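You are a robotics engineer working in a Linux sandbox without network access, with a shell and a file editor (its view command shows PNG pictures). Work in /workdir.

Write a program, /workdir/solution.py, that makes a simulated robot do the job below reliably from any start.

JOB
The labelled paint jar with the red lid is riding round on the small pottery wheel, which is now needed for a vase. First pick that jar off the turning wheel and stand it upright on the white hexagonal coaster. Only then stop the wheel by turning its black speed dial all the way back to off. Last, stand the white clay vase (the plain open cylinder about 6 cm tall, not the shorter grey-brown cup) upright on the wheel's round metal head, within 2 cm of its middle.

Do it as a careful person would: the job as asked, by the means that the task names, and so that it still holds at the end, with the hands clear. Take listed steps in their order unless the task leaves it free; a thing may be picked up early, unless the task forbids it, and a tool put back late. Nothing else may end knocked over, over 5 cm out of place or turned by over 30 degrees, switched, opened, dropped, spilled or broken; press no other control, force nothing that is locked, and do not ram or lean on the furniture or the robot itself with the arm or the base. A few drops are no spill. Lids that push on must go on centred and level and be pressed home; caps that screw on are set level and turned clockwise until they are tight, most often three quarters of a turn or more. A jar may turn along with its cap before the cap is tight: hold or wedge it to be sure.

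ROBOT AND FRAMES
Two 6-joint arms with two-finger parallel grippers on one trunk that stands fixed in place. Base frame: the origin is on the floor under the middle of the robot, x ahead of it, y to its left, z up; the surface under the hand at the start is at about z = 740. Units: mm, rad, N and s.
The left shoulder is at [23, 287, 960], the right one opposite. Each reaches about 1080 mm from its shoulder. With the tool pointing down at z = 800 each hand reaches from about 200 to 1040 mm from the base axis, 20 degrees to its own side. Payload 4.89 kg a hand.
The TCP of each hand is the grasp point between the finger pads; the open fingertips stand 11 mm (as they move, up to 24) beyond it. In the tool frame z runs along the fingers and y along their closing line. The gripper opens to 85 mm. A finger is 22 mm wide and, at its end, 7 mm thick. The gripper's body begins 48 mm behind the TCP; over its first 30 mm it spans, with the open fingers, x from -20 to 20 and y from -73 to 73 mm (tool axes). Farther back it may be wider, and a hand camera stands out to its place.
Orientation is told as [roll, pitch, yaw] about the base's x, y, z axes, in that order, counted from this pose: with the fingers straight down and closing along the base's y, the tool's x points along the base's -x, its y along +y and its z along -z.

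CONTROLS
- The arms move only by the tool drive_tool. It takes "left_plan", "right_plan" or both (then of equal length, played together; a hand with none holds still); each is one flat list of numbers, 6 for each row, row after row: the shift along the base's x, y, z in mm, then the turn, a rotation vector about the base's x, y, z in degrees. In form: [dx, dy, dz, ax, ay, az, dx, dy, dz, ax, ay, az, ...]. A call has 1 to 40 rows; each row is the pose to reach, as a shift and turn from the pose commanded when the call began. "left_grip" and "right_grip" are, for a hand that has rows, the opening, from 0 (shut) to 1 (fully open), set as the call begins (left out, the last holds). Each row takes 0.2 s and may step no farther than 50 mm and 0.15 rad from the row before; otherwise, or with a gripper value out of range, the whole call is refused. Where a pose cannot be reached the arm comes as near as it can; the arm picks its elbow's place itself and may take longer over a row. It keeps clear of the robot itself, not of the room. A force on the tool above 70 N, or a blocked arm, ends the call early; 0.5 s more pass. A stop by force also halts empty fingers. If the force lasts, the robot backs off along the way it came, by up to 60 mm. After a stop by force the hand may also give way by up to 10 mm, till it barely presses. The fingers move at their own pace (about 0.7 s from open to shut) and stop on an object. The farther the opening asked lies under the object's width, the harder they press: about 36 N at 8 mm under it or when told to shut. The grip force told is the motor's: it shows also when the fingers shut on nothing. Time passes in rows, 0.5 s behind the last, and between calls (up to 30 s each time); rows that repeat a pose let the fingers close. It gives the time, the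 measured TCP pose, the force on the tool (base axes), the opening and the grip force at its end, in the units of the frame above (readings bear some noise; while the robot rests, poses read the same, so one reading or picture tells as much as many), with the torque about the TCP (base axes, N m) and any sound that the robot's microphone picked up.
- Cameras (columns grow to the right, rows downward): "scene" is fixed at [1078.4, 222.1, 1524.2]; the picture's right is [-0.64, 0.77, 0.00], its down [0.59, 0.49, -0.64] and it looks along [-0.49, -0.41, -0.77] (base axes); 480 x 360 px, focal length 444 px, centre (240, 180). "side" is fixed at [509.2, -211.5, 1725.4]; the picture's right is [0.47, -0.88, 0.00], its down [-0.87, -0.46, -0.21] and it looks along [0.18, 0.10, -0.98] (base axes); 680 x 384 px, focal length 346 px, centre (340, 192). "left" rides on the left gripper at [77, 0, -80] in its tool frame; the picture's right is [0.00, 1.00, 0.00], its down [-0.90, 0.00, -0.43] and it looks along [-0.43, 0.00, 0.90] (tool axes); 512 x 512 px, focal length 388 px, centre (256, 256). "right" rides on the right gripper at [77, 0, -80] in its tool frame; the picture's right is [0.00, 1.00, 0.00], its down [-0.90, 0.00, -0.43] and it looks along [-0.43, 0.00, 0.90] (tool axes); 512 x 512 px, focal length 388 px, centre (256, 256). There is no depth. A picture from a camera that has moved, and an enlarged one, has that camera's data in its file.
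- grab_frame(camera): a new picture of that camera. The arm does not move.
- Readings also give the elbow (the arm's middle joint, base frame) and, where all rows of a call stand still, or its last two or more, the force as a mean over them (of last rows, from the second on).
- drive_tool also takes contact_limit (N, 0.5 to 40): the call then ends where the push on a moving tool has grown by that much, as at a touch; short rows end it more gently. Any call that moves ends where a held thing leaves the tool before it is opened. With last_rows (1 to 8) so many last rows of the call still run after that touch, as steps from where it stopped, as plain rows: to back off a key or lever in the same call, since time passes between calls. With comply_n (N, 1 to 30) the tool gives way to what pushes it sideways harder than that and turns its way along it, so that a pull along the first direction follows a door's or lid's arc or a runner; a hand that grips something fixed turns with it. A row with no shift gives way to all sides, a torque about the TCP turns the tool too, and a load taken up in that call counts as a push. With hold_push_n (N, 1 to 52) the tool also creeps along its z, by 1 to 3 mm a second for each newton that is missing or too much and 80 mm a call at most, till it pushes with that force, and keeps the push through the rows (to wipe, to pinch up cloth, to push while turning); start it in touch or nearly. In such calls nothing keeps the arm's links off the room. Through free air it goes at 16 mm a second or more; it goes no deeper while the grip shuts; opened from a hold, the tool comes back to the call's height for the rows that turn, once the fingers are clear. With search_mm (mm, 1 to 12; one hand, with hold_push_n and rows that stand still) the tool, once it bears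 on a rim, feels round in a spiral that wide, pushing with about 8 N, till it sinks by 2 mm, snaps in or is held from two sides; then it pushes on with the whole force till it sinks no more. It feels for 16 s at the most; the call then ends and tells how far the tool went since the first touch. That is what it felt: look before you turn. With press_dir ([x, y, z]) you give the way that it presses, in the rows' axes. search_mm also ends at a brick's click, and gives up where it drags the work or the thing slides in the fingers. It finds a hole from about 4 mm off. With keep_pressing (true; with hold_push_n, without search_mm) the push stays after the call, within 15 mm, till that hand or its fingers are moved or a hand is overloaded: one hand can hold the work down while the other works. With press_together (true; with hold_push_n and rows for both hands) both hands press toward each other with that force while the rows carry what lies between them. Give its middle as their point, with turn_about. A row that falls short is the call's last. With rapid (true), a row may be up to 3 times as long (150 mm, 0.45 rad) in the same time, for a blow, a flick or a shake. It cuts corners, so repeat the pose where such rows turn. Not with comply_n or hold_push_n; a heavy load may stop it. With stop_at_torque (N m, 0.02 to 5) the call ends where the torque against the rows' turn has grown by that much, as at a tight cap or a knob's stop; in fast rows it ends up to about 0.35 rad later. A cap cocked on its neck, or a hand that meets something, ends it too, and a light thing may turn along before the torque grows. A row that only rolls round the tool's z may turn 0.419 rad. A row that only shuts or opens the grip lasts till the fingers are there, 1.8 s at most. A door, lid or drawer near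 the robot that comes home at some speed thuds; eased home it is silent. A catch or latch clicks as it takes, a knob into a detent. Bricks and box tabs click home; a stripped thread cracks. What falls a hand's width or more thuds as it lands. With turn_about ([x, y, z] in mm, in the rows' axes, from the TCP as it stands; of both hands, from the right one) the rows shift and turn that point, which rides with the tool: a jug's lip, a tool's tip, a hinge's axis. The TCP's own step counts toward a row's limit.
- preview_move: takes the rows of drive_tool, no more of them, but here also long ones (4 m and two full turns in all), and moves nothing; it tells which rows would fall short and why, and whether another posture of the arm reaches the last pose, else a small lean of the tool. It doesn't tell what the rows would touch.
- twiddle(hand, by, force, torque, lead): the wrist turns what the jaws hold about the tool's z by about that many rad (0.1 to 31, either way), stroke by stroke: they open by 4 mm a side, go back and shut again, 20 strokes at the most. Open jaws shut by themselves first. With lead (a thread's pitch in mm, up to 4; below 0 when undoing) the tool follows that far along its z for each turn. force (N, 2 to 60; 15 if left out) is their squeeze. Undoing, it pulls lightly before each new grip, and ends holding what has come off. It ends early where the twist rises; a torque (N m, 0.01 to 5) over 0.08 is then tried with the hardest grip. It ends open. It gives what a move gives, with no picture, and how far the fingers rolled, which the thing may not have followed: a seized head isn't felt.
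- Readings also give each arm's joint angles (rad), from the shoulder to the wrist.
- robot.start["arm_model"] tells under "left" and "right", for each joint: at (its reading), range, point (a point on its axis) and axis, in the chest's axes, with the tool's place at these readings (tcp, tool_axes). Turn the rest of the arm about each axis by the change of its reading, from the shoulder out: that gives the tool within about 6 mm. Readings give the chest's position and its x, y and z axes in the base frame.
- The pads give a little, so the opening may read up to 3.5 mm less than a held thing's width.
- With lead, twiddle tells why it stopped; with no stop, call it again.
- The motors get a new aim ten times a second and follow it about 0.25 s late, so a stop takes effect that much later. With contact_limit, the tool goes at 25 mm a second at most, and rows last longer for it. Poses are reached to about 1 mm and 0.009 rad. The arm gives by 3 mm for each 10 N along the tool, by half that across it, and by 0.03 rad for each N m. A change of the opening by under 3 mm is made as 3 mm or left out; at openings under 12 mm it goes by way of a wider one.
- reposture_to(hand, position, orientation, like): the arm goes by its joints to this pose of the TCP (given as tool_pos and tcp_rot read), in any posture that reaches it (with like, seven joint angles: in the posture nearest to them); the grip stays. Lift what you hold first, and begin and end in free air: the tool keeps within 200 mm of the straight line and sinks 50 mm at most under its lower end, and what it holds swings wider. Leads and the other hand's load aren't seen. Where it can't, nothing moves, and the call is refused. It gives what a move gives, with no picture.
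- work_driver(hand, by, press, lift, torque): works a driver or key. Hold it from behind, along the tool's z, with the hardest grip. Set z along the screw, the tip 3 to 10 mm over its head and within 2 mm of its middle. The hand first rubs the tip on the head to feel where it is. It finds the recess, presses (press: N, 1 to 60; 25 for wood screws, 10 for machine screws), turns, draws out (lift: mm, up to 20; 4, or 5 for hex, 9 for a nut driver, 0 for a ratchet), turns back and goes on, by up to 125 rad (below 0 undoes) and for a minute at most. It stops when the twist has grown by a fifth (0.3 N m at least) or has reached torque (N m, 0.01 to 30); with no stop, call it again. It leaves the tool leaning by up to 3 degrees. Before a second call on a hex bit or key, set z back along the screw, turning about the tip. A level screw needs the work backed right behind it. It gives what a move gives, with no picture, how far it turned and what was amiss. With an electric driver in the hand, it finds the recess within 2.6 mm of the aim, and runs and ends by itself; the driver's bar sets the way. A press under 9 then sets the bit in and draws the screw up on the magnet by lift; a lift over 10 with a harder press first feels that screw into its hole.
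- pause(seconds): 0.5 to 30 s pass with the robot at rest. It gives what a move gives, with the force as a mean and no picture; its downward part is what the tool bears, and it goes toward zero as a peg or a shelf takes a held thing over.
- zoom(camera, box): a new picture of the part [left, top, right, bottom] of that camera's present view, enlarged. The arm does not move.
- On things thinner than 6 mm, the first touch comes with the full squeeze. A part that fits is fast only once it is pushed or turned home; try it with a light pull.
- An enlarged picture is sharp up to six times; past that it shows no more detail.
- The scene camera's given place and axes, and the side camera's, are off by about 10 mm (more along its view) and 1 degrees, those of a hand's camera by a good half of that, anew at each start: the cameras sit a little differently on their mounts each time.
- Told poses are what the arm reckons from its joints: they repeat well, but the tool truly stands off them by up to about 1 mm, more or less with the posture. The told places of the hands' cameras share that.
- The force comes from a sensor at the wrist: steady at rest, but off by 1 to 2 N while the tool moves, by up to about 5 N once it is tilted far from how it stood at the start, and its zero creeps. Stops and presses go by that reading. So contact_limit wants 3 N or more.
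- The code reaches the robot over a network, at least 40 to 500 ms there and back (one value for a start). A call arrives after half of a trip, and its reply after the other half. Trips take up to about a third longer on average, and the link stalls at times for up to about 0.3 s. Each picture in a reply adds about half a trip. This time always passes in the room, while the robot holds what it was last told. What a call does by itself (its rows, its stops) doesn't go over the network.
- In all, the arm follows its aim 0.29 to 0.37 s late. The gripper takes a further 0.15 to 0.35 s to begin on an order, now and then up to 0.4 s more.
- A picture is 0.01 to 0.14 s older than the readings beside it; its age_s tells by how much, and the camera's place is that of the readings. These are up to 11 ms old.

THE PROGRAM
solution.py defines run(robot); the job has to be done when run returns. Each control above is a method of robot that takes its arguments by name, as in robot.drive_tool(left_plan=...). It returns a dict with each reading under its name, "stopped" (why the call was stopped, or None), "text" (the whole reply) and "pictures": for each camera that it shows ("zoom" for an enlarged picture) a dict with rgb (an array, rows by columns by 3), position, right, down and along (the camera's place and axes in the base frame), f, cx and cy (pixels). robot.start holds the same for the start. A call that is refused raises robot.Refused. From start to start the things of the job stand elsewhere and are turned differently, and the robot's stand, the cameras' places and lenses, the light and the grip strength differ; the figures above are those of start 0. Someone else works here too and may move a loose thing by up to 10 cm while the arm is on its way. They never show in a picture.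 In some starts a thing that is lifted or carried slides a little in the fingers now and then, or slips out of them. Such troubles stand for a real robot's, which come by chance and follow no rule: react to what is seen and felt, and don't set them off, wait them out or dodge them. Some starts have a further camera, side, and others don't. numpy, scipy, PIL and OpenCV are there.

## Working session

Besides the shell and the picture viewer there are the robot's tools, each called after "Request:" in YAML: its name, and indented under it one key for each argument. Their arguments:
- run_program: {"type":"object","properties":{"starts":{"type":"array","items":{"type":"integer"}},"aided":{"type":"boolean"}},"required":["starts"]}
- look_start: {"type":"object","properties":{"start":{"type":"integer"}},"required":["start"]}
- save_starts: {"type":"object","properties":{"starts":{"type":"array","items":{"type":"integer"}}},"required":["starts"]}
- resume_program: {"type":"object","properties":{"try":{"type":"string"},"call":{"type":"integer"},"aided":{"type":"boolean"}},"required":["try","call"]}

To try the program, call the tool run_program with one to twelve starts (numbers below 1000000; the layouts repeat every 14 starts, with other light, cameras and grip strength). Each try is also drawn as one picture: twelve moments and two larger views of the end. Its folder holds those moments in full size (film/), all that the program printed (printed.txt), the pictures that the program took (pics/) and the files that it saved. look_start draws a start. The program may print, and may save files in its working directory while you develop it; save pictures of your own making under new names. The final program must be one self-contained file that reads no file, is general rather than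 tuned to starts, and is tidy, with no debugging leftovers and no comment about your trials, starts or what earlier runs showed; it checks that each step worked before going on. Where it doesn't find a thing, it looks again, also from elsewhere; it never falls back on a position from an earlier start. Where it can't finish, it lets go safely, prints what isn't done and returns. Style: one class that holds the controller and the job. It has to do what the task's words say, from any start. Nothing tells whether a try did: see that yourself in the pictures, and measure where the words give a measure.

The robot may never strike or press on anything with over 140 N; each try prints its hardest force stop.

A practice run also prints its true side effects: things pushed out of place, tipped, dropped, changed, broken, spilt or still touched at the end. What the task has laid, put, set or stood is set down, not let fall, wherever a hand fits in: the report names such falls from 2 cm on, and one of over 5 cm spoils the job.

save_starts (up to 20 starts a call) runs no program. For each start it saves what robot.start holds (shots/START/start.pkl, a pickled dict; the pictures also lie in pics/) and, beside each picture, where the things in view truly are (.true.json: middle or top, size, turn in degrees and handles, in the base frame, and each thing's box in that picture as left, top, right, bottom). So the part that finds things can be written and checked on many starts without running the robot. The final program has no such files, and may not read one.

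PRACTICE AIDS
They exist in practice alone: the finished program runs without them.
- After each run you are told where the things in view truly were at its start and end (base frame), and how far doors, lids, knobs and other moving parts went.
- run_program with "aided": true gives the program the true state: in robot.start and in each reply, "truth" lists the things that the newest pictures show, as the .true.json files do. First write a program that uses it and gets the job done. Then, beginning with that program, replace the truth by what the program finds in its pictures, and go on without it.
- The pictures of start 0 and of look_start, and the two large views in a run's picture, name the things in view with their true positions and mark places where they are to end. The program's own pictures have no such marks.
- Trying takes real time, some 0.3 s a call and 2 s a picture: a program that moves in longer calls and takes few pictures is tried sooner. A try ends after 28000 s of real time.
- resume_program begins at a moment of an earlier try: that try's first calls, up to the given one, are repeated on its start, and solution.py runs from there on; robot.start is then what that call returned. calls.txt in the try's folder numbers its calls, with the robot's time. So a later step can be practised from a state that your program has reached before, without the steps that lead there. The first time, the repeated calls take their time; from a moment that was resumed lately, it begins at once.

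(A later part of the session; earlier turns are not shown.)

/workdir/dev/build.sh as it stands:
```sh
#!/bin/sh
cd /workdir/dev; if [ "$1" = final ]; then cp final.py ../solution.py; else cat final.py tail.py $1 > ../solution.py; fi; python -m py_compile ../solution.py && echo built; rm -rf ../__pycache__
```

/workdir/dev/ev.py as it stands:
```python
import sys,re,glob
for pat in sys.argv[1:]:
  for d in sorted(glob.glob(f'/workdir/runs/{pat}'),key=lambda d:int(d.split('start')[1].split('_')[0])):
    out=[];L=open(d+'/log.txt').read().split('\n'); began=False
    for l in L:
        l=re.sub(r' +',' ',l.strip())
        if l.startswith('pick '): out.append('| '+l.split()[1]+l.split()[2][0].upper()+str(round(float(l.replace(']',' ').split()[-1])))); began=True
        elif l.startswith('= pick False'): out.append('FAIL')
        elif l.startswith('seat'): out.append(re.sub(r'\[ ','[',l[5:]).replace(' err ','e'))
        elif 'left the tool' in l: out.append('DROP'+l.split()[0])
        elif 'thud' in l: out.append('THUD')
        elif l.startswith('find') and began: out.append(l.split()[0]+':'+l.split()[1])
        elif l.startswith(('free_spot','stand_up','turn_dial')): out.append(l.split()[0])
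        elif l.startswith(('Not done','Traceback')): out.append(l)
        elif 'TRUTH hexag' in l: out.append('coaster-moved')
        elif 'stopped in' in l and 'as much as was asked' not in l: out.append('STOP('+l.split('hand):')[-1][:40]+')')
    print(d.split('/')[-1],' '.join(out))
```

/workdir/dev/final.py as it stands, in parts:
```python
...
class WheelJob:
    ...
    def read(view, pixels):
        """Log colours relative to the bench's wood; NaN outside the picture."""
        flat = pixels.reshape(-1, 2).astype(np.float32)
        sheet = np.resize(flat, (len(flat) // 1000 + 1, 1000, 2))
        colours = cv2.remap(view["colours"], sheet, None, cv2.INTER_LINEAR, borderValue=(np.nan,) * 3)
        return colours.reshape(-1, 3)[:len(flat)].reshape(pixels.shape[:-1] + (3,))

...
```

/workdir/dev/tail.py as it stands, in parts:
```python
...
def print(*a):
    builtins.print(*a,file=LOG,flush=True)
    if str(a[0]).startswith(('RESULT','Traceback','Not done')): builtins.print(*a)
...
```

Request:
run_program:
  starts: [76,77,78,79,80,81,82]
  aided: true

```text
start 76: the program ran to its end; ended at 186 s after 82 calls; force stops 0; side effects: none; picture: runs/039_start76/film.png
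truly, at the start (base frame, mm): red paint jar middle [690.0, 642.0, 872.0], turned 130.0 degrees; hexagonal clay coaster middle [377.0, 395.0, 743.0], turned -98.0 degrees; wheel speed dial middle [595.0, 630.0, 794.0], turned to 60.0 degrees (shut 0.0, open 120.0); dry clay vase middle [499.0, 606.0, 771.0], turned -168.0 degrees; top of the wheel head top [700.0, 630.0, 842.0], turned 140.0 degrees; lump of soft clay middle [570.0, 85.0, 766.0]; red paint jar lid middle [690.0, 642.0, 899.0], turned 130.0 degrees; damp clay tile middle [553.0, 475.0, 752.0], turned -90.0 degrees; canvas board middle [595.0, 80.0, 746.0], turned -90.0 degrees; round clay coaster middle [550.0, 225.0, 743.0], turned -90.0 degrees; damp clay cup middle [640.0, 485.0, 774.0], turned -90.0 degrees; clay roller middle [655.0, 80.0, 765.0], turned -90.0 degrees; wheel head middle [700.0, 630.0, 838.0], turned to 2750.3 degrees (shut 0.0, open 180.0); ware board middle [595.0, 405.0, 744.0], turned -90.0 degrees; damp clay bowl middle [642.0, 400.0, 762.0], turned -90.0 degrees; mini pottery wheel middle [670.0, 630.0, 787.0], turned -90.0 degrees
truly, at the end (base frame, mm): red paint jar middle [376.0, 393.0, 777.0], turned -35.0 degrees; hexagonal clay coaster middle [377.0, 395.0, 743.0], turned -98.0 degrees; wheel speed dial middle [595.0, 630.0, 794.0], turned to 0.0 degrees (shut 0.0, open 120.0); dry clay vase middle [703.0, 632.0, 873.0], turned -131.0 degrees; top of the wheel head top [700.0, 630.0, 842.0], turned 79.0 degrees; red paint jar lid middle [376.0, 392.0, 804.0], turned -35.0 degrees; damp clay tile middle [553.0, 475.0, 752.0], turned -90.0 degrees; damp clay cup middle [640.0, 485.0, 774.0], turned -90.0 degrees; clay stopper middle [611.0, -477.0, 748.0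], turned -90.0 degrees; ware board middle [595.0, 405.0, 744.0], turned -90.0 degrees; clay pinch bowl middle [617.0, -438.0, 751.0], turned -90.0 degrees; wheel head middle [700.0, 630.0, 838.0], turned to 47329.2 degrees (shut 0.0, open 180.0); damp clay bowl middle [642.0, 400.0, 762.0], turned -90.0 degrees; clay ball middle [623.0, -564.0, 749.0], turned -90.0 degrees; clay ball middle [631.0, -559.0, 749.0], turned -90.0 degrees; clay chiminea middle [665.0, -365.0, 792.0], turned -106.0 degrees
truly, parts that move: wheel speed dial turns from 0 (shut) to 120 (open) degrees: 60 at the start, -0 to 60 on the way, 0 at the end; wheel head turns from 0 (shut) to 180 (open) degrees: 2750.3 at the start, 2750.3 to 47329.2 on the way, 47329.2 at the end; kitchen scale tare button slides from 0 (shut) to 2 (open) mm: -0 at the start, -0 to -0 on the way, -0 at the end; water sprayer trigger turns from 0 (shut) to 20 (open) degrees: -0 at the start, -0 to -0 on the way, -0 at the end; heat dial turns from 0 (shut) to 120 (open) degrees: 0 at the start, 0 to 0 on the way, 0 at the end

start 77: the program ran to its end; ended at 212 s after 79 calls; force stops 0; side effects: none; picture: runs/039_start77/film.png
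truly, at the start (base frame, mm): red paint jar middle [987.0, -95.0, 872.0], turned -41.0 degrees; hexagonal clay coaster middle [723.0, 256.0, 743.0], turned 64.0 degrees; wheel speed dial middle [902.0, -11.0, 794.0], turned to 60.0 degrees (shut 0.0, open 120.0); dry clay vase middle [900.0, 405.0, 771.0], turned -169.0 degrees; top of the wheel head top [976.0, -85.0, 842.0], turned -31.0 degrees; round clay coaster middle [583.0, -266.0, 743.0], turned -135.0 degrees; lump of soft clay middle [498.0, -379.0, 766.0]; canvas board middle [513.0, -400.0, 746.0], turned -135.0 degrees; unpainted clay star middle [723.0, -264.0, 752.0], turned -135.0 degrees; clay roller middle [555.0, -442.0, 765.0], turned -135.0 degrees; ware board middle [742.0, -170.0, 744.0], turned -135.0 degrees; damp clay bowl middle [772.0, -206.0, 762.0], turned -135.0 degrees; damp clay tile middle [762.0, -90.0, 752.0], turned -135.0 degrees; damp clay cup middle [831.0, -145.0, 774.0], turned -135.0 degrees; water bowl middle [714.0, -453.0, 768.0], turned -135.0 degrees
truly, at the end (base frame, mm): red paint jar middle [720.0, 255.0, 777.0], turned -92.0 degrees; hexagonal clay coaster middle [723.0, 256.0, 743.0], turned 64.0 degrees; wheel speed dial middle [902.0, -11.0, 794.0], turned to 0.0 degrees (shut 0.0, open 120.0); dry clay vase middle [977.0, -85.0, 873.0], turned 156.0 degrees; top of the wheel head top [976.0, -85.0, 842.0], turned -67.0 degrees; lump of soft clay middle [498.0, -379.0, 766.0]; clay roller middle [555.0, -442.0, 765.0], turned -135.0 degrees; canvas board middle [513.0, -400.0, 746.0], turned -135.0 degrees; pink sponge middle [484.0, -647.0, 756.0]; care card middle [569.0, -583.0, 740.0], its own corners [[499.0, -560.0, 740.0], [582.0, -656.0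, 740.0], [640.0, -606.0, 740.0], [556.0, -511.0, 740.0]], 100% lying open; emery cloth middle [383.0, -665.0, 743.0], its own corners [[366.0, -612.0, 755.0], [284.0, -631.0, 744.0], [456.0, -757.0, 745.0], [465.0, -700.0, 740.0]], 100% lying open; sanding sponge middle [258.0, -651.0, 753.0]; wooden modelling spatula middle [635.0, -518.0, 742.0], turned -45.0 degrees; rubber stamp middle [566.0, -714.0, 777.0], turned -125.0 degrees; art brush middle [775.0, -624.0, 866.0], turned -117.0 degrees; round clay coaster middle [583.0, -266.0, 743.0], turned -135.0 degrees
truly, parts that move: wheel speed dial turns from 0 (shut) to 120 (open) degrees: 60 at the start, -0 to 60.5 on the way, 0 at the end; kitchen scale tare button slides from 0 (shut) to 2 (open) mm: -0 at the start, -0 to -0 on the way, -0 at the end; wheel head turns from 0 (shut) to 180 (open) degrees: 11289.5 at the start, 11289.5 to 55868.4 on the way, 55868.4 at the end; water sprayer trigger turns from 0 (shut) to 20 (open) degrees: -0 at the start, -0 to -0 on the way, -0 at the end; top drawer slides from 0 (shut) to 304 (open) mm: 0 at the start, 0 to 0 on the way, 0 at the end

start 78: the program ran to its end; ended at 222 s after 89 calls; force stops 0; side effects: none; picture: runs/039_start78/film.png
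truly, at the start (base frame, mm): red paint jar middle [982.0, -70.0, 872.0], turned 67.0 degrees; hexagonal clay coaster middle [681.0, 84.0, 743.0], turned -57.0 degrees; wheel speed dial middle [902.0, -11.0, 794.0], turned to 60.0 degrees (shut 0.0, open 120.0); dry clay vase middle [847.0, 362.0, 771.0], turned -58.0 degrees; top of the wheel head top [976.0, -85.0, 842.0], turned 77.0 degrees; round clay coaster middle [583.0, -266.0, 743.0], turned -135.0 degrees; lump of soft clay middle [498.0, -379.0, 766.0]; unpainted clay star middle [723.0, -264.0, 752.0], turned -135.0 degrees; canvas board middle [513.0, -400.0, 746.0], turned -135.0 degrees; ware board middle [742.0, -170.0, 744.0], turned -135.0 degrees; damp clay bowl middle [772.0, -206.0, 762.0], turned -135.0 degrees; clay roller middle [555.0, -442.0, 765.0], turned -135.0 degrees; damp clay tile middle [762.0, -90.0, 752.0], turned -135.0 degrees; damp clay cup middle [831.0, -145.0, 774.0], turned -135.0 degrees; water sprayer trigger middle [944.0, -286.0, 920.0], turned to -0.0 degrees (shut 0.0, open 20.0); water bowl middle [714.0, -453.0, 768.0], turned -135.0 degrees
truly, at the end (base frame, mm): red paint jar middle [680.0, 84.0, 777.0], turned -106.0 degrees; hexagonal clay coaster middle [681.0, 84.0, 743.0], turned -57.0 degrees; wheel speed dial middle [902.0, -11.0, 794.0], turned to 0.0 degrees (shut 0.0, open 120.0); dry clay vase middle [975.0, -85.0, 873.0], turned -89.0 degrees; top of the wheel head top [976.0, -85.0, 842.0], turned -175.0 degrees; lump of soft clay middle [498.0, -379.0, 766.0]; clay roller middle [555.0, -442.0, 765.0], turned -135.0 degrees; canvas board middle [513.0, -400.0, 746.0], turned -135.0 degrees; pink sponge middle [484.0, -647.0, 756.0];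 care card middle [569.0, -583.0, 740.0], its own corners [[499.0, -560.0, 740.0], [582.0, -656.0, 740.0], [640.0, -606.0, 740.0], [556.0, -511.0, 740.0]], 100% lying open; emery cloth middle [383.0, -665.0, 743.0], its own corners [[366.0, -612.0, 755.0], [284.0, -631.0, 744.0], [456.0, -757.0, 745.0], [465.0, -700.0, 740.0]], 100% lying open; sanding sponge middle [258.0, -651.0, 753.0]; wooden modelling spatula middle [635.0, -518.0, 742.0], turned -45.0 degrees; rubber stamp middle [566.0, -714.0, 777.0], turned -125.0 degrees; art brush middle [775.0, -624.0, 866.0], turned -117.0 degrees; round clay coaster middle [583.0, -266.0, 743.0], turned -135.0 degrees
truly, parts that move: wheel speed dial turns from 0 (shut) to 120 (open) degrees: 60 at the start, -0 to 60.5 on the way, 0 at the end; water sprayer trigger turns from 0 (shut) to 20 (open) degrees: -0 at the start, -0 to -0 on the way, -0 at the end; wheel head turns from 0 (shut) to 180 (open) degrees: 8953.1 at the start, 8953.1 to 54320.3 on the way, 54320.3 at the end; kitchen scale tare button slides from 0 (shut) to 2 (open) mm: -0 at the start, -0 to -0 on the way, -0 at the end; top drawer slides from 0 (shut) to 304 (open) mm: 0 at the start, 0 to 0 on the way, 0 at the end

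start 79: the program ran to its end; ended at 226 s after 79 calls; force stops 0; side effects: none; picture: runs/039_start79/film.png
truly, at the start (base frame, mm): red paint jar middle [1025.0, -42.0, 872.0], turned 31.0 degrees; hexagonal clay coaster middle [581.0, -73.0, 743.0], turned 53.0 degrees; wheel speed dial middle [937.0, 25.0, 794.0], turned to 60.0 degrees (shut 0.0, open 120.0); dry clay vase middle [1019.0, 385.0, 771.0], turned -16.0 degrees; top of the wheel head top [1011.0, -49.0, 842.0], turned 41.0 degrees; round clay coaster middle [619.0, -230.0, 743.0], turned -135.0 degrees; lump of soft clay middle [533.0, -343.0, 766.0]; unpainted clay star middle [758.0, -229.0, 752.0], turned -135.0 degrees; canvas board middle [548.0, -364.0, 746.0], turned -135.0 degrees; clay roller middle [590.0, -407.0, 765.0], turned -135.0 degrees; damp clay bowl middle [808.0, -171.0, 762.0], turned -135.0 degrees; ware board middle [778.0, -134.0, 744.0], turned -135.0 degrees; damp clay tile middle [798.0, -55.0, 752.0], turned -135.0 degrees; water bowl middle [750.0, -417.0, 768.0], turned -135.0 degrees; damp clay cup middle [866.0, -109.0, 774.0], turned -135.0 degrees; water jug middle [891.0, -332.0, 812.0], turned 115.0 degrees
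truly, at the end (base frame, mm): red paint jar middle [581.0, -72.0, 777.0], turned 104.0 degrees; hexagonal clay coaster middle [581.0, -73.0, 743.0], turned 53.0 degrees; wheel speed dial middle [937.0, 25.0, 794.0], turned to 0.0 degrees (shut 0.0, open 120.0); dry clay vase middle [1014.0, -51.0, 873.0], turned -46.0 degrees; top of the wheel head top [1011.0, -50.0, 842.0], turned 85.0 degrees; lump of soft clay middle [533.0, -343.0, 766.0]; pink sponge middle [520.0, -612.0, 756.0]; clay roller middle [590.0, -407.0, 765.0], turned -135.0 degrees; emery cloth middle [418.0, -630.0, 743.0], its own corners [[401.0, -576.0, 755.0], [319.0, -596.0, 744.0], [492.0, -722.0, 745.0], [501.0, -665.0, 740.0]], 100% lying open; sanding sponge middle [294.0, -615.0, 753.0]; canvas board middle [548.0, -364.0, 746.0], turned -135.0 degrees; care card middle [605.0, -548.0, 740.0], its own corners [[534.0, -525.0, 740.0], [618.0, -621.0, 740.0], [675.0, -571.0, 740.0], [592.0, -475.0, 740.0]], 100% lying open; rubber stamp middle [601.0, -679.0, 777.0], turned -125.0 degrees; clay chiminea middle [283.0, -728.0, 792.0], turned -151.0 degrees; wooden modelling spatula middle [670.0, -482.0, 742.0], turned -45.0 degrees
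truly, parts that move: wheel speed dial turns from 0 (shut) to 120 (open) degrees: 60 at the start, -0 to 60.4 on the way, 0 at the end; wheel head turns from 0 (shut) to 180 (open) degrees: 12614.3 at the start, 12614.3 to 59259.7 on the way, 59259.7 at the end; water sprayer trigger turns from 0 (shut) to 20 (open) degrees: -0 at the start, -0 to -0 on the way, -0 at the end; kitchen scale tare button slides from 0 (shut) to 2 (open) mm: -0 at the start, -0 to -0 on the way, -0 at the end; heat dial turns from 0 (shut) to 120 (open) degrees: 0 at the start, 0 to 0 on the way, 0 at the end; power knob turns from 0 (shut) to 70 (open) degrees: 0 at the start, 0 to 0 on the way, 0 at the end; dryer door turns from 0 (shut) to 115 (open) degrees: 0 at the start, 0 to 0 on the way, 0 at the end

start 80: the program ran to its end; ended at 244 s after 93 calls; force stops 0; side effects: none; picture: runs/039_start80/film.png
truly, at the start (base frame, mm): red paint jar middle [972.0, -70.0, 872.0], turned 107.0 degrees; hexagonal clay coaster middle [637.0, -9.0, 743.0], turned 115.0 degrees; wheel speed dial middle [902.0, -10.0, 794.0], turned to 60.0 degrees (shut 0.0, open 120.0); dry clay vase middle [784.0, 63.0, 771.0], turned 11.0 degrees; top of the wheel head top [976.0, -85.0, 842.0], turned 117.0 degrees; round clay coaster middle [583.0, -265.0, 743.0], turned -135.0 degrees; unpainted clay star middle [723.0, -264.0, 752.0], turned -135.0 degrees; damp clay bowl middle [772.0, -206.0, 762.0], turned -135.0 degrees; ware board middle [742.0, -170.0, 744.0], turned -135.0 degrees; water sprayer trigger middle [944.0, -286.0, 920.0], turned to -0.0 degrees (shut 0.0, open 20.0); lump of soft clay middle [498.0, -378.0, 766.0]; damp clay cup middle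 [831.0, -144.0, 774.0], turned -135.0 degrees; damp clay tile middle [762.0, -90.0, 752.0], turned -135.0 degrees; water jug middle [856.0, -368.0, 812.0], turned 115.0 degrees; clay roller middle [555.0, -442.0, 765.0], turned -135.0 degrees; canvas board middle [513.0, -399.0, 746.0], turned -135.0 degrees
truly, at the end (base frame, mm): red paint jar middle [635.0, -10.0, 777.0], turned -170.0 degrees; hexagonal clay coaster middle [637.0, -9.0, 743.0], turned 115.0 degrees; wheel speed dial middle [902.0, -10.0, 794.0], turned to 0.0 degrees (shut 0.0, open 120.0); dry clay vase middle [973.0, -84.0, 873.0], turned 19.0 degrees; top of the wheel head top [976.0, -85.0, 842.0], turned 12.0 degrees; lump of soft clay middle [498.0, -378.0, 766.0]; clay roller middle [555.0, -442.0, 765.0], turned -135.0 degrees; canvas board middle [513.0, -399.0, 746.0], turned -135.0 degrees; pink sponge middle [484.0, -647.0, 756.0]; care card middle [569.0, -583.0, 740.0], its own corners [[499.0, -560.0, 740.0], [582.0, -656.0, 740.0], [640.0, -606.0, 740.0], [556.0, -510.0, 740.0]], 100% lying open; emery cloth middle [383.0, -665.0, 743.0], its own corners [[366.0, -612.0, 755.0], [284.0, -631.0, 744.0], [456.0, -757.0, 745.0], [466.0, -700.0, 740.0]], 100% lying open; sanding sponge middle [258.0, -651.0, 753.0]; wooden modelling spatula middle [635.0, -517.0, 742.0], turned -45.0 degrees; rubber stamp middle [566.0, -714.0, 777.0], turned -125.0 degrees; art brush middle [775.0, -624.0, 866.0], turned -117.0 degrees; round clay coaster middle [583.0, -265.0, 743.0], turned -135.0 degrees
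truly, parts that move: wheel speed dial turns from 0 (shut) to 120 (open) degrees: 60 at the start, -0 to 60 on the way, 0 at the end; water sprayer trigger turns from 0 (shut) to 20 (open) degrees: -0 at the start, -0 to -0 on the way, -0 at the end; kitchen scale tare button slides from 0 (shut) to 2 (open) mm: -0 at the start, -0 to -0 on the way, -0 at the end; wheel head turns from 0 (shut) to 180 (open) degrees: 5943.5 at the start, 5943.5 to 65307.5 on the way, 65307.4 at the end

start 81: the program ran to its end; ended at 220 s after 86 calls; force stops 0; side effects: none; picture: runs/039_start81/film.png
truly, at the start (base frame, mm): red paint jar middle [981.0, -100.0, 872.0], turned -69.0 degrees; hexagonal clay coaster middle [508.0, -68.0, 743.0], turned -90.0 degrees; wheel speed dial middle [902.0, -11.0, 794.0], turned to 60.0 degrees (shut 0.0, open 120.0); dry clay vase middle [617.0, 164.0, 771.0], turned 90.0 degrees; top of the wheel head top [976.0, -85.0, 842.0], turned -59.0 degrees; round clay coaster middle [583.0, -266.0, 743.0], turned -135.0 degrees; lump of soft clay middle [498.0, -379.0, 766.0]; canvas board middle [513.0, -400.0, 746.0], turned -135.0 degrees; unpainted clay star middle [723.0, -264.0, 752.0], turned -135.0 degrees; clay roller middle [555.0, -442.0, 765.0], turned -135.0 degrees; ware board middle [742.0, -170.0, 744.0], turned -135.0 degrees; damp clay bowl middle [772.0, -206.0, 762.0], turned -135.0 degrees; damp clay tile middle [762.0, -90.0, 752.0], turned -135.0 degrees; damp clay cup middle [831.0, -145.0, 774.0], turned -135.0 degrees; water bowl middle [714.0, -453.0, 768.0], turned -135.0 degrees
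truly, at the end (base frame, mm): red paint jar middle [505.0, -69.0, 777.0], turned -31.0 degrees; hexagonal clay coaster middle [508.0, -68.0, 743.0], turned -90.0 degrees; wheel speed dial middle [902.0, -11.0, 794.0], turned to 0.0 degrees (shut 0.0, open 120.0); dry clay vase middle [977.0, -84.0, 873.0], turned 65.0 degrees; top of the wheel head top [976.0, -85.0, 842.0], turned -110.0 degrees; lump of soft clay middle [498.0, -379.0, 766.0]; clay roller middle [555.0, -442.0, 765.0], turned -135.0 degrees; canvas board middle [513.0, -400.0, 746.0], turned -135.0 degrees; pink sponge middle [484.0, -647.0, 756.0]; care card middle [569.0, -583.0, 740.0], its own corners [[499.0, -560.0, 740.0], [582.0, -656.0, 740.0], [640.0, -606.0, 740.0], [556.0, -511.0, 740.0]], 100% lying open; emery cloth middle [383.0, -665.0, 743.0], its own corners [[366.0, -612.0, 755.0], [284.0, -631.0, 744.0], [456.0, -757.0, 745.0], [465.0, -700.0, 740.0]], 100% lying open; sanding sponge middle [258.0, -651.0, 753.0]; wooden modelling spatula middle [635.0, -518.0, 742.0], turned -45.0 degrees; rubber stamp middle [566.0, -714.0, 777.0], turned -125.0 degrees; art brush middle [775.0, -624.0, 866.0], turned -117.0 degrees; round clay coaster middle [583.0, -266.0, 743.0], turned -135.0 degrees
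truly, parts that move: wheel speed dial turns from 0 (shut) to 120 (open) degrees: 60 at the start, -0 to 60 on the way, 0 at the end; kitchen scale tare button slides from 0 (shut) to 2 (open) mm: -0 at the start, -0 to -0 on the way, -0 at the end; wheel head turns from 0 (shut) to 180 (open) degrees: 10234.7 at the start, 10234.7 to 55825.2 on the way, 55825.2 at the end; water sprayer trigger turns from 0 (shut) to 20 (open) degrees: -0 at the start, -0 to -0 on the way, -0 at the end; top drawer slides from 0 (shut) to 304 (open) mm: 0 at the start, 0 to 0 on the way, 0 at the end

start 82: the program ran to its end; ended at 313 s after 127 calls; force stops 0; side effects: none; picture: runs/039_start82/film.png
truly, at the start (base frame, mm): red paint jar middle [991.0, -83.0, 872.0], turned 6.0 degrees; hexagonal clay coaster middle [668.0, 124.0, 743.0], turned 154.0 degrees; wheel speed dial middle [902.0, -10.0, 794.0], turned to 60.0 degrees (shut 0.0, open 120.0); dry clay vase middle [886.0, 214.0, 771.0], turned 98.0 degrees; top of the wheel head top [976.0, -85.0, 842.0], turned 16.0 degrees; round clay coaster middle [583.0, -265.0, 743.0], turned -135.0 degrees; lump of soft clay middle [498.0, -378.0, 766.0]; unpainted clay star middle [723.0, -264.0, 752.0], turned -135.0 degrees; clay roller middle [555.0, -442.0, 765.0], turned -135.0 degrees; canvas board middle [513.0, -399.0, 746.0], turned -135.0 degrees; damp clay bowl middle [772.0, -206.0, 762.0], turned -135.0 degrees; ware board middle [742.0, -170.0, 744.0], turned -135.0 degrees; water sprayer trigger middle [944.0, -286.0, 920.0], turned to -0.0 degrees (shut 0.0, open 20.0); water bowl middle [714.0, -452.0, 768.0], turned -135.0 degrees; water jug middle [856.0, -368.0,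 812.0], turned 115.0 degrees; damp clay tile middle [762.0, -90.0, 752.0], turned -135.0 degrees
truly, at the end (base frame, mm): red paint jar middle [668.0, 124.0, 777.0], turned 93.0 degrees; hexagonal clay coaster middle [668.0, 124.0, 743.0], turned 154.0 degrees; wheel speed dial middle [902.0, -10.0, 794.0], turned to 0.0 degrees (shut 0.0, open 120.0); dry clay vase middle [975.0, -84.0, 873.0], turned 69.0 degrees; top of the wheel head top [976.0, -85.0, 842.0], turned -88.0 degrees; lump of soft clay middle [498.0, -378.0, 766.0]; clay roller middle [555.0, -442.0, 765.0], turned -135.0 degrees; canvas board middle [513.0, -399.0, 746.0], turned -135.0 degrees; pink sponge middle [484.0, -647.0, 756.0]; care card middle [569.0, -583.0, 740.0], its own corners [[499.0, -560.0, 740.0], [582.0, -656.0, 740.0], [640.0, -606.0, 740.0], [556.0, -510.0, 740.0]], 100% lying open; emery cloth middle [383.0, -665.0, 743.0], its own corners [[366.0, -612.0, 755.0], [284.0, -631.0, 744.0], [456.0, -757.0, 745.0], [466.0, -700.0, 740.0]], 100% lying open; sanding sponge middle [258.0, -651.0, 753.0]; wooden modelling spatula middle [635.0, -517.0, 742.0], turned -45.0 degrees; rubber stamp middle [566.0, -714.0, 777.0], turned -125.0 degrees; art brush middle [775.0, -624.0, 866.0], turned -117.0 degrees; round clay coaster middle [583.0, -265.0, 743.0], turned -135.0 degrees
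truly, parts that move: wheel speed dial turns from 0 (shut) to 120 (open) degrees: 60 at the start, -0 to 60.5 on the way, 0 at the end; water sprayer trigger turns from 0 (shut) to 20 (open) degrees: -0 at the start, -0 to -0 on the way, -0 at the end; kitchen scale tare button slides from 0 (shut) to 2 (open) mm: -0 at the start, -0 to -0 on the way, -0 at the end; wheel head turns from 0 (shut) to 180 (open) degrees: 10573.1 at the start, 10573.1 to 92926.7 on the way, 92926.6 at the end; heat dial turns from 0 (shut) to 120 (open) degrees: 0 at the start, 0 to 0 on the way, 0 at the end; power knob turns from 0 (shut) to 70 (open) degrees: 0 at the start, 0 to 0 on the way, 0 at the end
```

```bash
cd /workdir; python dev/ev.py '039_*'
```

```text
039_start76 | jarL40 [-4.5 28.5]e[1.2 -0.7] turn_dial | vaseL0 FAIL | vaseL0
039_start77 | jarR40 [-5.5 28.5]e[1.6 -0.7] turn_dial | vaseL45
039_start78 | jarR40 [-8.2 29.7]e[1.2 0.3] turn_dial STOP( the torque grew by the amount asked) turn_dial | vaseL45
039_start79 | jarR40 [8.5 28.2]e[-1.3 -0.9] turn_dial | vaseL52
039_start80 | jarR40 DROP#33 | jarR40 [2.5 27.5]e[0.8 -0.4] turn_dial | vaseR22
039_start81 | jarR40 [4.8 26.8]e[1.7 -0.9] turn_dial | vaseR22
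039_start82 | jarR40 FAIL find_fallen:jar | jarR40 FAIL find_fallen:jar stand_up free_spot | jarL40 [0.7 27.8]e[0.5 0.5] turn_dial | vaseL45
```

View /workdir/runs/039_start82/film.png

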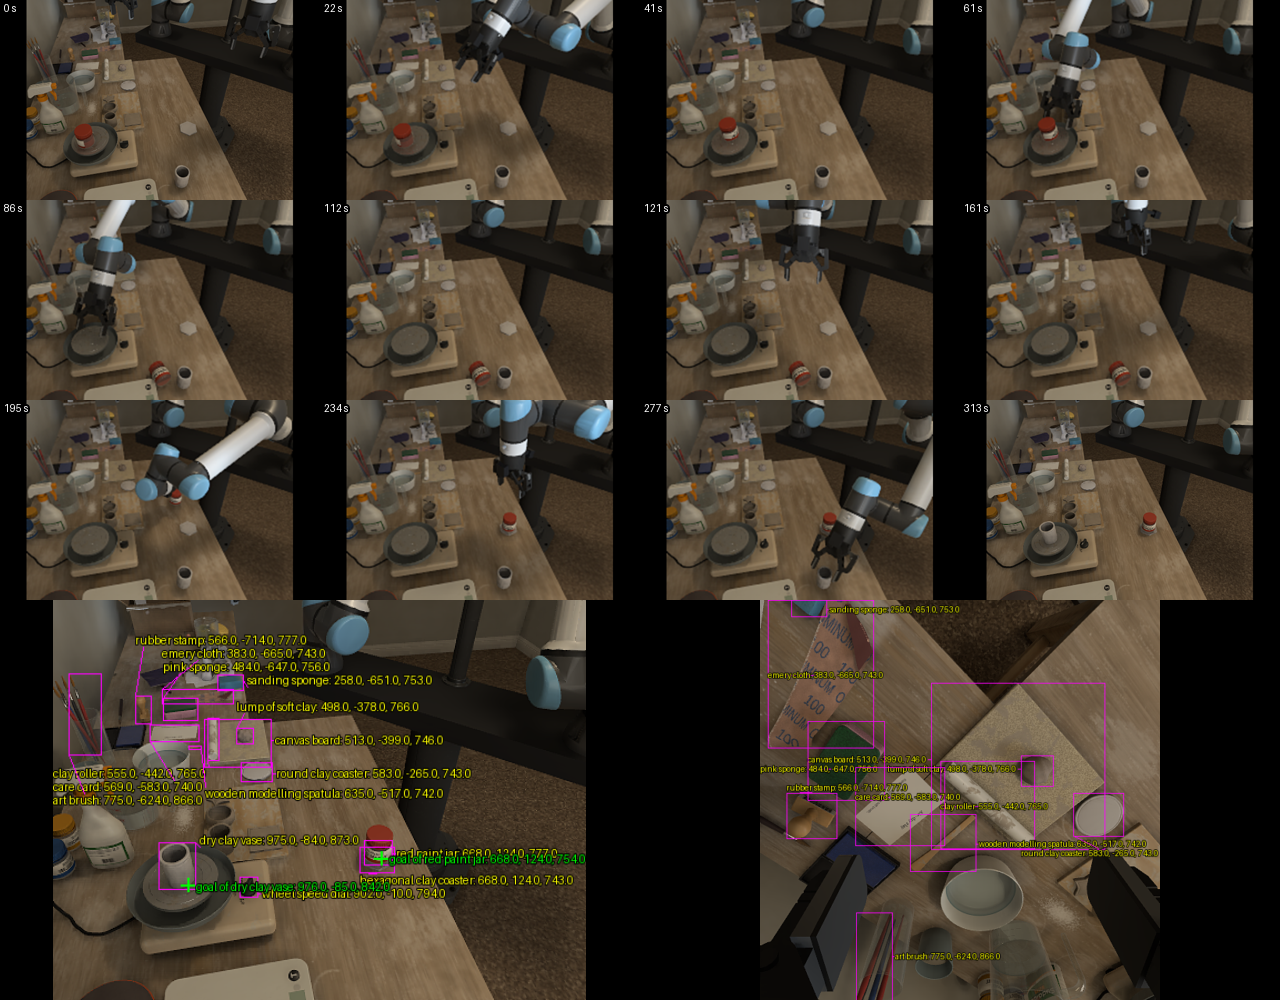

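```bash
cd /workdir; grep -n -A48 '^pick jar' runs/039_start82/log.txt | head -75 | cut -c1-190; echo; grep -A22 '^pick jar' runs/039_start80/log.txt | head -28 | cut -c1-190; grep -A8 '^turn_dial' runs/039_start78/log.txt | cut -c1-200
```

```text
51:pick jar right [974.  -87.3 876.4  12.1  40. ]
52-park left
53-  #21 t=40.6 l rows=24 {'left_grip': 1.0} -> [ 419.9  479.4 1090.3   -0.4    0.4] F [0.3 0.9 0.5] T [-0.12, 0.03, 0.0] open 85.1 0.0  
54-  #22 t=46.2 r rows=24 {'right_grip': 1.0} -> [934.4 -95.9 945.9  12.   39.8] F [ 1.4  1.2 -1. ] T [-0.14, 0.03, -0.05] open 85.1 0.0  
55-  #23 pause {'seconds': 0.5}
56-  #24 grab_frame {'camera': 'right'}
57-    search wheel z 842 [(0.84, [975.3, -84.5]), (0.34, [972.6, -91.6])] err [-0.7  0.5]
58-  #25 t=52.0 r rows=19 {'contact_limit': 8, 'right_grip': 0.93} -> [915.5 -98.3 876.3  11.9  40.4] F [ 1.9  0.4 -1.2] T [-0.04, 0.06, 0.04] open 79.0 0.0  
59-  #26 t=60.6 r rows=39 {'contact_limit': 8} -> [926.5 -96.5 876.4  11.9  40.2] F [ 1.5  1.2 -1. ] T [-0.15, 0.03, -0.05] open 79.0 0.1  
60-  #27 t=69.2 r rows=39 {'contact_limit': 8} -> [937.7 -93.6 876.   11.9  40.3] F [ 1.4  0.4 -1.8] T [-0.04, -0.05, 0.02] open 79.0 0.0  
61-  #28 t=77.7 r rows=39 {'contact_limit': 8} -> [949.6 -90.9 876.   12.5  39.9] F [ 1.5  0.3 -1.1] T [-0.04, 0.01, 0.04] open 79.0 0.0  
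62-      TRUTH orbit 14.1
63-  #29 t=86.2 r rows=39 {'contact_limit': 8} -> [961.4 -89.  875.8  12.5  39.9] F [ 1.1  0.9 -1. ] T [-0.11, -0.01, -0.04] open 79.0 0.1  
64-      TRUTH red paint jar [914. 151. 767.] tilt 90 now None
65-      TRUTH dry clay vase [885. 222. 771.] tilt 0 now None
66-  #30 t=94.6 r rows=38 {'contact_limit': 8} -> [971.9 -86.9 876.4  12.5  39.9] F [ 1.3  1.1 -1.1] T [-0.14, 0.01, -0.05] open 79.0 0.0  
67-  #31 t=96.9 r rows=3 {'right_grip': 0.0} -> [971.9 -86.9 876.4  12.5  39.9] F [ 0.9  1.2 -1.1] T [-0.15, -0.04, -0.06] open 0.0 25.4  
68-let_go
69-  #32 t=99.3 r rows=3 {'right_grip': 1.0} -> [971.9 -86.9 876.4  12.5  39.9] F [ 1.   1.4 -0.9] T [-0.17, -0.02, -0.08] open 84.7 0.1  
70-  #33 t=101.8 r rows=9 {} -> [932.5 -95.1 946.1  12.4  39.7] F [ 2.3  1.1 -1.9] T [-0.09, 0.04, -0.03] open 84.7 0.0  
71-  = pick False
72-  #34 t=104.3 r rows=8 {'right_grip': 1.0} -> [ 931.8  -91.7 1026.    12.4   18.3] F [ 0.8  1.5 -0.6] T [-0.2, 0.07, -0.04] open 84.7 0.0  
73-  #35 pause {'seconds': 0.5}
74-  #36 grab_frame {'camera': 'right'}
75-    search jar z 905 [(0.28, [1020.1, -88.6]), (0.27, [1124.2, -22.8])] err [ 106.1 -239.6]
76-find_fallen jar [958.5 -86.3 905.4]
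77-    body jar [14] 0.43 [1150.5   13.7  771.7] -120 0.0 err [ 236.5 -137.3    4.7]
78-park right
79-  #37 t=112.0 r rows=22 {'right_grip': 1.0} -> [ 419.8 -480.1 1089.5    0.     0.1] F [-0.1  0.1 -0.8] T [-0.01, 0.0, 0.01] open 84.7 0.2  
80-  #38 pause {'seconds': 0.5}
81-  #39 grab_frame {'camera': 'scene'}
82-  #40 pause {'seconds': 0.5}
83-  #41 grab_frame {'camera': 'side'}
84-    search jar z 803 [(0.6, [918.9, 132.4]), (0.6, [939.7, 171.6]), (0.49, [550.5, -604.2])] err [  4.9 -18.6]
85-    search jar z 803 [(0.52, [893.6, 119.5]), (0.43, [906.2, 151.3]), (0.39, [793.8, -665.0])] err [-20.4 -31.5]
86-  #42 t=120.7 r rows=22 {'right_grip': 1.0} -> [ 776.2   65.1 1029.9   25.    26.8] F [ 1.1  1.5 -0.6] T [-0.19, 0.07, -0.04] open 84.7 0.0  
87-  #43 pause {'seconds': 0.5}
88-  #44 grab_frame {'camera': 'right'}
89-    search jar z 803 [(0.92, [878.2, 117.7]), (0.51, [897.4, 144.7])] err [-35.8 -33.3]
90:pick jar right [878.2 117.7 774.4  10.4  40. ]
91-  #45 t=125.2 r rows=11 {'right_grip': 1.0} -> [838.6 110.4 844.6  10.5  39.8] F [ 1.3  0.8 -1. ] T [-0.09, 0.02, -0.01] open 84.7 0.0  
92-  #46 pause {'seconds': 0.5}
93-  #47 grab_frame {'camera': 'right'}
94-    body jar [18] 0.54 [876.5 126.5 765.7] 0 1.0 err [-37.5 -24.5  -1.3]
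95-  = pick False
96-park right
97-  #48 t=133.1 r rows=29 {'right_grip': 1.0} -> [ 419.9 -480.2 1089.5    0.     0.2] F [ 0.4  0.6 -0.4] T [-0.06, 0.07, 0.02] open 84.7 0.1  
98-  #49 t=138.3 l rows=22 {'left_grip': 1.0} -> [878.3 118.1 959.5 -11.3  -0.2] F [ 0.9  0.8 -0.3] T [-0.12, 0.11, 0.01] open 85.1 0.0  
99-  #50 pause {'seconds': 0.5}
100-  #51 grab_frame {'camera': 'left'}
101-    search jar z 803 [(0.49, [886.9, 121.4]), (0.46, [900.7, 152.2])] err [-27.1 -29.6]
102-find_fallen jar [878.2 117.7 803.4]
103-    body jar [19] 0.92 [914.2 145.7 771.7] -120 0.0 err [ 0.2 -5.3  4.7]
104-  #52 t=144.8 l rows=16 {'left_grip': 1.0} -> [914.1 274.1 999.9 -90.1  22. ] F [-0.1  0.2 -0.6] T [-0.04, -0.03, 0.01] open 85.1 0.0  
105-  #53 pause {'seconds': 0.5}
106-  #54 grab_frame {'camera': 'left'}
107-  #55 t=151.2 l rows=21 {'left_grip': 1.0} -> [ 831.5   47.7 1000.2   50.    21.9] F [ 0.6  1.6 -0.9] T [-0.2, 0.05, -0.05] open 85.1 0.1  
108-  #56 pause {'seconds': 0.5}
109-  #57 grab_frame {'camera': 'left'}
110-    body jar [20, 21, 19] 0.91 [919.  150.5 766.9] -120 0.0 err [ 5.  -0.5 -0.1]
111-    body jar [20, 21, 19] 0.94 [915.4 146.9 763.3] -120 0.0 err [ 1.4 -4.1 -3.7]
112-    body jar [20, 21, 19] 0.94 [915.4 146.9 763.3] -122 0.0 err [ 1.4 -4.1 -3.7]
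113-    body jar [20, 21, 19] 0.94 [914.6 146.9 762.5] -120 0.051251201684913233 err [ 0.6 -4.1 -4.5]
114-  = find_fallen (array([914.6, 146.9, 762.5]), array([-0.5, -0.9,  0. ]))
115-stand_up jar [914.6 146.9 762.5] [-0.5 -0.9  0. ]
116-free_spot jar
117-  #58 t=160.9 l rows=16 {'left_grip': 1.0} -> [ 567.4   -7.6 1029.7  -28.3   -5.9] F [ 0.9  0.5 -0.1] T [-0.07, 0.13, 0.01] open 85.1 0.0  
118-  #59 pause {'seconds': 0.5}
119-  #60 grab_frame {'camera': 'left'}
120-  = free_spot [565.7  -6.8 803.4]
121-  #61 t=167.3 l rows=21 {} -> [912.7 144.2 839.3  60.5  24.9] F [-1.1  1.1  0.1] T [-0.16, -0.14, -0.09] open 85.1 0.0  
122-  #62 t=169.5 l rows=7 {'contact_limit': 8, 'left_grip': 0.85} -> [913.8 144.9 814.9  60.5  24.9] F [-0.5  1.8 -0.1] T [-0.25, -0.08, -0.08] open 72.6 0.0  
123-  #63 t=172.6 l rows=12 {'contact_limit': 8} -> [914.2 144.  777.   60.4  25. ] F [-0.5  1.8 -0.1] T [-0.23, -0.07, -0.07] open 72.6 0.0 stopped in row 12 (left hand): the force on the t
124-      TRUTH red paint jar [913. 149. 767.] tilt 93 now None
125-  #64 t=174.0 l rows=3 {} -> [914.3 144.  778.5  60.4  25.1] F [-0.6  1.2 -0.2] T [-0.15, -0.08, -0.08] open 72.6 0.0  

pick jar right [972.4 -84.5 876.4  12.3  40. ]
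park left
  #21 t=42.5 l rows=24 {'left_grip': 1.0} -> [ 419.6  480.  1089.5   -0.2    0.3] F [ 0.  -0.7  0.3] T [0.11, -0.01, 0.01] open 85.1 0.0  
  #22 t=48.1 r rows=24 {'right_grip': 1.0} -> [933.1 -92.9 947.   12.2  40.1] F [0.  0.9 0.1] T [-0.07, 0.04, -0.09] open 85.1 0.1  
  #23 pause {'seconds': 0.5}
  #24 grab_frame {'camera': 'right'}
    search wheel z 842 [(0.85, [974.4, -84.5]), (0.57, [973.0, -88.8])] err [-1.6  0.5]
  #25 t=54.3 r rows=19 {'contact_limit': 8, 'right_grip': 0.93} -> [915.8 -97.7 876.   12.2  40.1] F [-1.   1.2 -0.5] T [-0.12, -0.14, -0.15] open 79.2 0.0  
  #26 t=62.8 r rows=38 {'contact_limit': 8} -> [926.  -95.4 876.1  12.2  40.1] F [-1.1  0.1 -0.6] T [0.01, -0.16, -0.05] open 79.2 0.0  
  #27 t=71.2 r rows=38 {'contact_limit': 8} -> [936.9 -92.5 875.9  12.2  40.1] F [-0.6  0.7 -0.7] T [-0.07, -0.09, -0.11] open 79.2 0.0  
  #28 t=79.6 r rows=38 {'contact_limit': 8} -> [948.1 -90.4 876.1  12.2  40.1] F [-1.4  0.1 -0.2] T [-0.01, -0.13, -0.08] open 79.2 0.1  
  #29 t=88.0 r rows=38 {'contact_limit': 8} -> [959.4 -88.  875.9  12.6  39.5] F [-0.7 -0.7 -0.5] T [0.11, -0.11, 0.02] open 79.2 0.1  
      TRUTH orbit 12.0
  #30 t=96.5 r rows=38 {'contact_limit': 8} -> [970.2 -85.1 876.3  12.6  39.5] F [0.3 0.2 0.1] T [-0.03, 0.07, -0.05] open 79.2 0.1  
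      TRUTH orbit 10.6
  #31 t=98.5 r rows=3 {'right_grip': 0.0} -> [970.1 -85.  876.3  12.8  39.6] F [-0.4  0.6 -0.5] T [-0.08, -0.07, -0.1] open 53.3 25.9  
      TRUTH orbit 9.1
  #32 t=100.4 r rows=5 {} -> [970.5 -85.  906.3  12.6  39.7] F [-0.3  0.  -2.6] T [0.06, -0.16, -0.04] open 53.3 26.0  
      TRUTH red paint jar [968. -86. 902.] tilt 1 now None
  = pick True
set_down jar [634.2  -8.8 781.4  24.7  40. ]
  #33 t=103.6 r rows=17 {} -> [679.5 -19.5 924.9  22.9  40. ] F [ 0.  -0.5 -0.7] T [0.08, -0.06, -0.02] open 0.0 19.8 stopped in row 11 (right hand): the held thing left the tool heard: thud
      TRUTH red paint jar [683.  73. 770.] tilt 0 now None
--
pick jar right [682.4  71.6 774.4  43.6  40. ]
  #39 t=116.7 r rows=13 {'right_grip': 1.0} -> [653.3  43.9 844.7  43.4  39.9] F [-0.1  0.2  0.8] T [-0.04, 0.02, -0.05] open 85.1 0.0  
  #40 pause {'seconds': 0.5}
  #41 grab_frame {'camera': 'right'}
turn_dial 59.36172755247745
park right
  #47 t=129.4 r rows=23 {'right_grip': 1.0} -> [ 419.9 -479.6 1089.5   -0.2    0.1] F [ 0.2 -0.1 -0.2] T [0.02, 0.03, -0.01] open 84.8 0.0  
  #48 t=135.1 l rows=25 {'left_grip': 0.28} -> [864.   27.4 858.3 -45.5  55. ] F [-3.2  0.9  0. ] T [-0.16, -0.24, 0.13] open 24.4 0.0  
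  #49 t=138.8 l rows=15 {'contact_limit': 6} -> [885.2   6.2 818.8 -45.5  55. ] F [-3.1  0.5 -0.1] T [-0.14, -0.25, 0.17] open 24.4 0.1  
  #50 t=140.5 l rows=3 {'left_grip': 0.0} -> [884.7   5.8 818.8 -45.6  55. ] F [-5.7 -0.7  0.4] T [-0.1, -0.22, 0.12] open 7.9 43.8  
  #51 t=143.9 l rows=21 {'stop_at_torque': 0.3} -> [879.2  -3.1 819.1 -19.8  54.8] F [-4.1  2.   0.3] T [-0.29, -0.39, -0.12] open 7.9 43.4 stopped in row 8 (left hand): the torque grew by the amount 
      TRUTH wheel speed dial [902. -11. 794.] tilt None now 34.9
  #52 t=145.4 l rows=3 {'left_grip': 0.18} -> [879.2  -3.1 819.  -19.8  54.8] F [-3.7  1.7  0.3] T [-0.21, -0.23, -0.12] open 14.8 0.0  
--
turn_dial 33.472431735282896
  #58 t=156.0 l rows=14 {'left_grip': 0.28} -> [850.1   6.5 859.3 -19.5  52.3] F [-2.9  1.6  0.7] T [-0.2, -0.16, -0.14] open 23.6 0.1  
  #59 t=159.7 l rows=15 {'contact_limit': 6} -> [878.5  -2.9 818.9 -18.8  52.3] F [-3.6  1.6  0.7] T [-0.21, -0.2, -0.12] open 23.6 0.1  
  #60 t=161.6 l rows=3 {'left_grip': 0.0} -> [878.5  -3.  819.  -18.9  52.3] F [-3.8  1.   0.9] T [-0.15, -0.2, -0.12] open 7.9 43.5  
      TRUTH wheel speed dial [902. -11. 794.] tilt None now 34.2
  #61 t=165.1 l rows=14 {'stop_at_torque': 0.3} -> [877.8 -17.7 819.   16.3  52.8] F [-2.3  4.2  1.4] T [0.03, -0.04, -0.65] open 7.9 43.2  heard: click
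      TRUTH wheel speed dial [902. -11. 794.] tilt None now -0.0
  #62 t=166.8 l rows=3 {'left_grip': 0.18} -> [877.8 -18.  819.1  16.8  52.5] F [-3.1  2.   0.3] T [-0.25, -0.21, -0.41] open 14.8 0.1  
  #63 t=169.0 l rows=7 {} -> [844.6 -28.2 854.3  16.8  52.5] F [-3.   2.2  0.1] T [-0.24, -0.23, -0.43] open 14.8 0.0  
```

```bash
cd /workdir; cat > dev/fun.py <<'E'
import glob,re,sys
tot=0
for d in sorted(sum((glob.glob('/workdir/runs/'+p) for p in sys.argv[1:]),[])):
    try: L=open(d+'/log.txt').read().split('\n')
    except Exception: continue
    i=0; out=[]
    while i<len(L):
        m=re.match(r'\s+#\d+ t=\S+ ([lr]) rows=(\d+) \{.contact_limit.: 8\} -> \[(.*?)\].*open (\S+)',L[i])
        if m and int(m[2])>=30 and abs(float(m[3].split()[2])-876)<4:
            ev=[]; op=m[4]
            while i<len(L) and "grip': 0.0" not in L[i] and 'let_go' not in L[i]:
                if 'orbit' in L[i]: ev.append(L[i].split()[-1])
                elif 'TRUTH red paint jar' in L[i]: ev.append('JAR'+L[i].split('jar')[1][:30])
                elif 'stopped in' in L[i]: ev.append('STOP')
                i+=1
            out.append(f"{m[1]}{op}:"+','.join(ev)); tot+=1
        i+=1
    if out: print(d.split('/')[-1],' | '.join(out))
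print(tot)
E
python dev/fun.py '01[2-9]*' '02*' '03*' > dev/a.txt; tail -1 dev/a.txt; grep -E 'JAR|STOP' dev/a.txt | cut -c1-220; echo; tail -32 dev/a.txt | cut -c1-150; sed -n 1,60p dev/sim2d.py | cut -c1-170
```

```text
88
039_start82 r79.0:14.1,JAR [914. 151. 767.] tilt 90 now 

028_start61 l79.2:13.9,12.4,12.4
028_start62 l79.2:14.3,12.1,11.3
029_start60 r79.2:12.0,11.4
030_start56 r79.2:14.2,11.7
030_start57 r79.4:13.3,11.4,12.0
030_start59 l79.2:13.9,12.0,11.7
031_start63 r79.1:14.0,10.6,11.2 | r79.1:4.1,4.2,4.2,4.5
031_start64 r79.2:13.9,11.2,11.4
031_start65 r79.2:14.0,11.2,11.7
031_start66 r79.2:14.2,12.2
031_start67 r79.2:11.4,11.7
031_start68 r79.2:14.3,12.2,11.2
031_start69 r79.0:11.7,11.2
032_start56 r79.2:10.8,11.7
032_start62 l79.2:14.1,12.6,11.7
032_start64 r79.2:14.1,12.6,11.7
033_start64 r79.2:12.4,11.2
033_start67 r79.2:11.7,11.4
034_start70 r79.2:11.2,11.7
034_start71 r79.2:10.3,11.2
034_start72 l79.4:14.3,11.4,11.7
034_start73 r79.2:12.6,12.1,10.3
034_start74 r79.0:13.9,11.7,11.7
034_start75 l79.1:14.4,11.7,11.4 | l79.1:1.0,1.0,1.4,1.4
039_start76 l79.2:13.0,11.3,11.4
039_start77 r79.1:13.9,11.3,11.0
039_start78 r79.2:13.9,12.4,12.0
039_start79 r79.2:12.0,10.8
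039_start80 r79.2:12.0,10.6
039_start81 r79.3:11.4,11.2
039_start82 r79.0:14.1,JAR [914. 151. 767.] tilt 90 now 
88
import numpy as np
# quasi-static jar on a spinning head between two flat pads (window +-win in x)
def run(r0,ph,sched,mu,k,e,win,u=60,w=2*np.pi,R=27):
    p=np.array([r0*np.cos(ph),r0*np.sin(ph)]); g=np.full_like(ph,85.); dt=0.002; lost=np.zeros(len(ph),bool); done=lost.copy(); out=np.zeros(len(ph))
    for goal,T in sched:
        for i in range(int(T/dt)):
            g=np.maximum(goal,g-2*u*dt); c,s=np.cos(w*dt),np.sin(w*dt); p=np.array([c*p[0]-s*p[1],s*p[0]+c*p[1]])
            for sg in (1,-1):
                pen=np.maximum(sg*(p[1]-e)-(g/2-R),0)
                p[0]+=sg*np.minimum(mu*pen,dt*w*(R+sg*p[1])/k); p[1]-=sg*pen
                lost|=(pen>0)&(np.abs(p[0])>win)&~done
            new=(g<=2*R)&~done; out[new]=p[0][new]; done|=new
    return lost.mean(),np.abs(out[~lost]).max() if (~lost).any() else 0,np.median(np.abs(out))
ph=np.linspace(0,2*np.pi,180,endpoint=False)
for name,steps in [('direct',[]),('to79',[82,79]),('to73',[82,79,76,73]),('to70',[82,79,76,73,70]),('to67',[82,79,76,73,70,67]),('to64',[82,79,76,73,70,67,64])]:
    line=f'{name:7}'
    for mu,k in [(1,2),(1,3.25),(1.3,2)]:
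        for e in (0.5,2.5):
            l,m,md=run(15.6,ph,[(s,1.3) for s in steps]+[(40,.5)],mu,k,e,20); line+=f' | mu{mu} k{k} e{e}: {l:.2f} {m:4.1f} {md:4.1f}'
    print(line)
```

```bash
cd /workdir; ls runs/039_start82/pics | head -70 | tr '\n' ' '; ls runs/039_start82/film; sed -n 24,32p runs/039_start82/calls.txt
cat > dev/exp33.py <<'E'

def run(robot):
    for t in robot.start.get('truth') or []:
        if 'paint jar' in t['name']: builtins.print(t)
E
sh dev/build.sh exp33.py
```

```text
000_left.json 000_left.png 000_right.json 000_right.png 000_scene.json 000_scene.png 000_side.json 000_side.png 005_left.json 005_left.png 009_left.json 009_left.png 013_left.json 013_left.png 017_left.json 017_left.png 018_zoom.json 018_zoom.png 021_left.json 021_left.png 025_left.json 025_left.png 031_right.json 031_right.png 050_right.json 050_right.png 054_scene.json 054_scene.png 056_side.json 056_side.png 060_right.json 060_right.png 063_right.json 063_right.png 068_left.json 068_left.png 072_left.json 072_left.png 075_left.json 075_left.png 079_left.json 079_left.png 096_left.json 096_left.png 099_left.json 099_left.png 108_left.json 108_left.png 116_left.json 116_left.png 119_left.json 119_left.png 120_zoom.json 120_zoom.png 131_left.json 131_left.png 132_zoom.json 132_zoom.png 135_left.json 135_left.png 138_left.json 138_left.png 152_left.json 152_left.png 155_left.json 155_left.png 00_0s.png
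01_22s.png
02_41s.png
03_61s.png
04_86s.png
05_112s.png
06_121s.png
07_161s.png
08_195s.png
09_234s.png
10_277s.png
11_313s.png
24 47.4 s grab_frame
25 52.0 s drive_tool
26 60.6 s drive_tool
27 69.2 s drive_tool
28 77.7 s drive_tool
29 86.2 s drive_tool
30 94.6 s drive_tool
31 96.9 s drive_tool
32 99.3 s drive_tool
built
```

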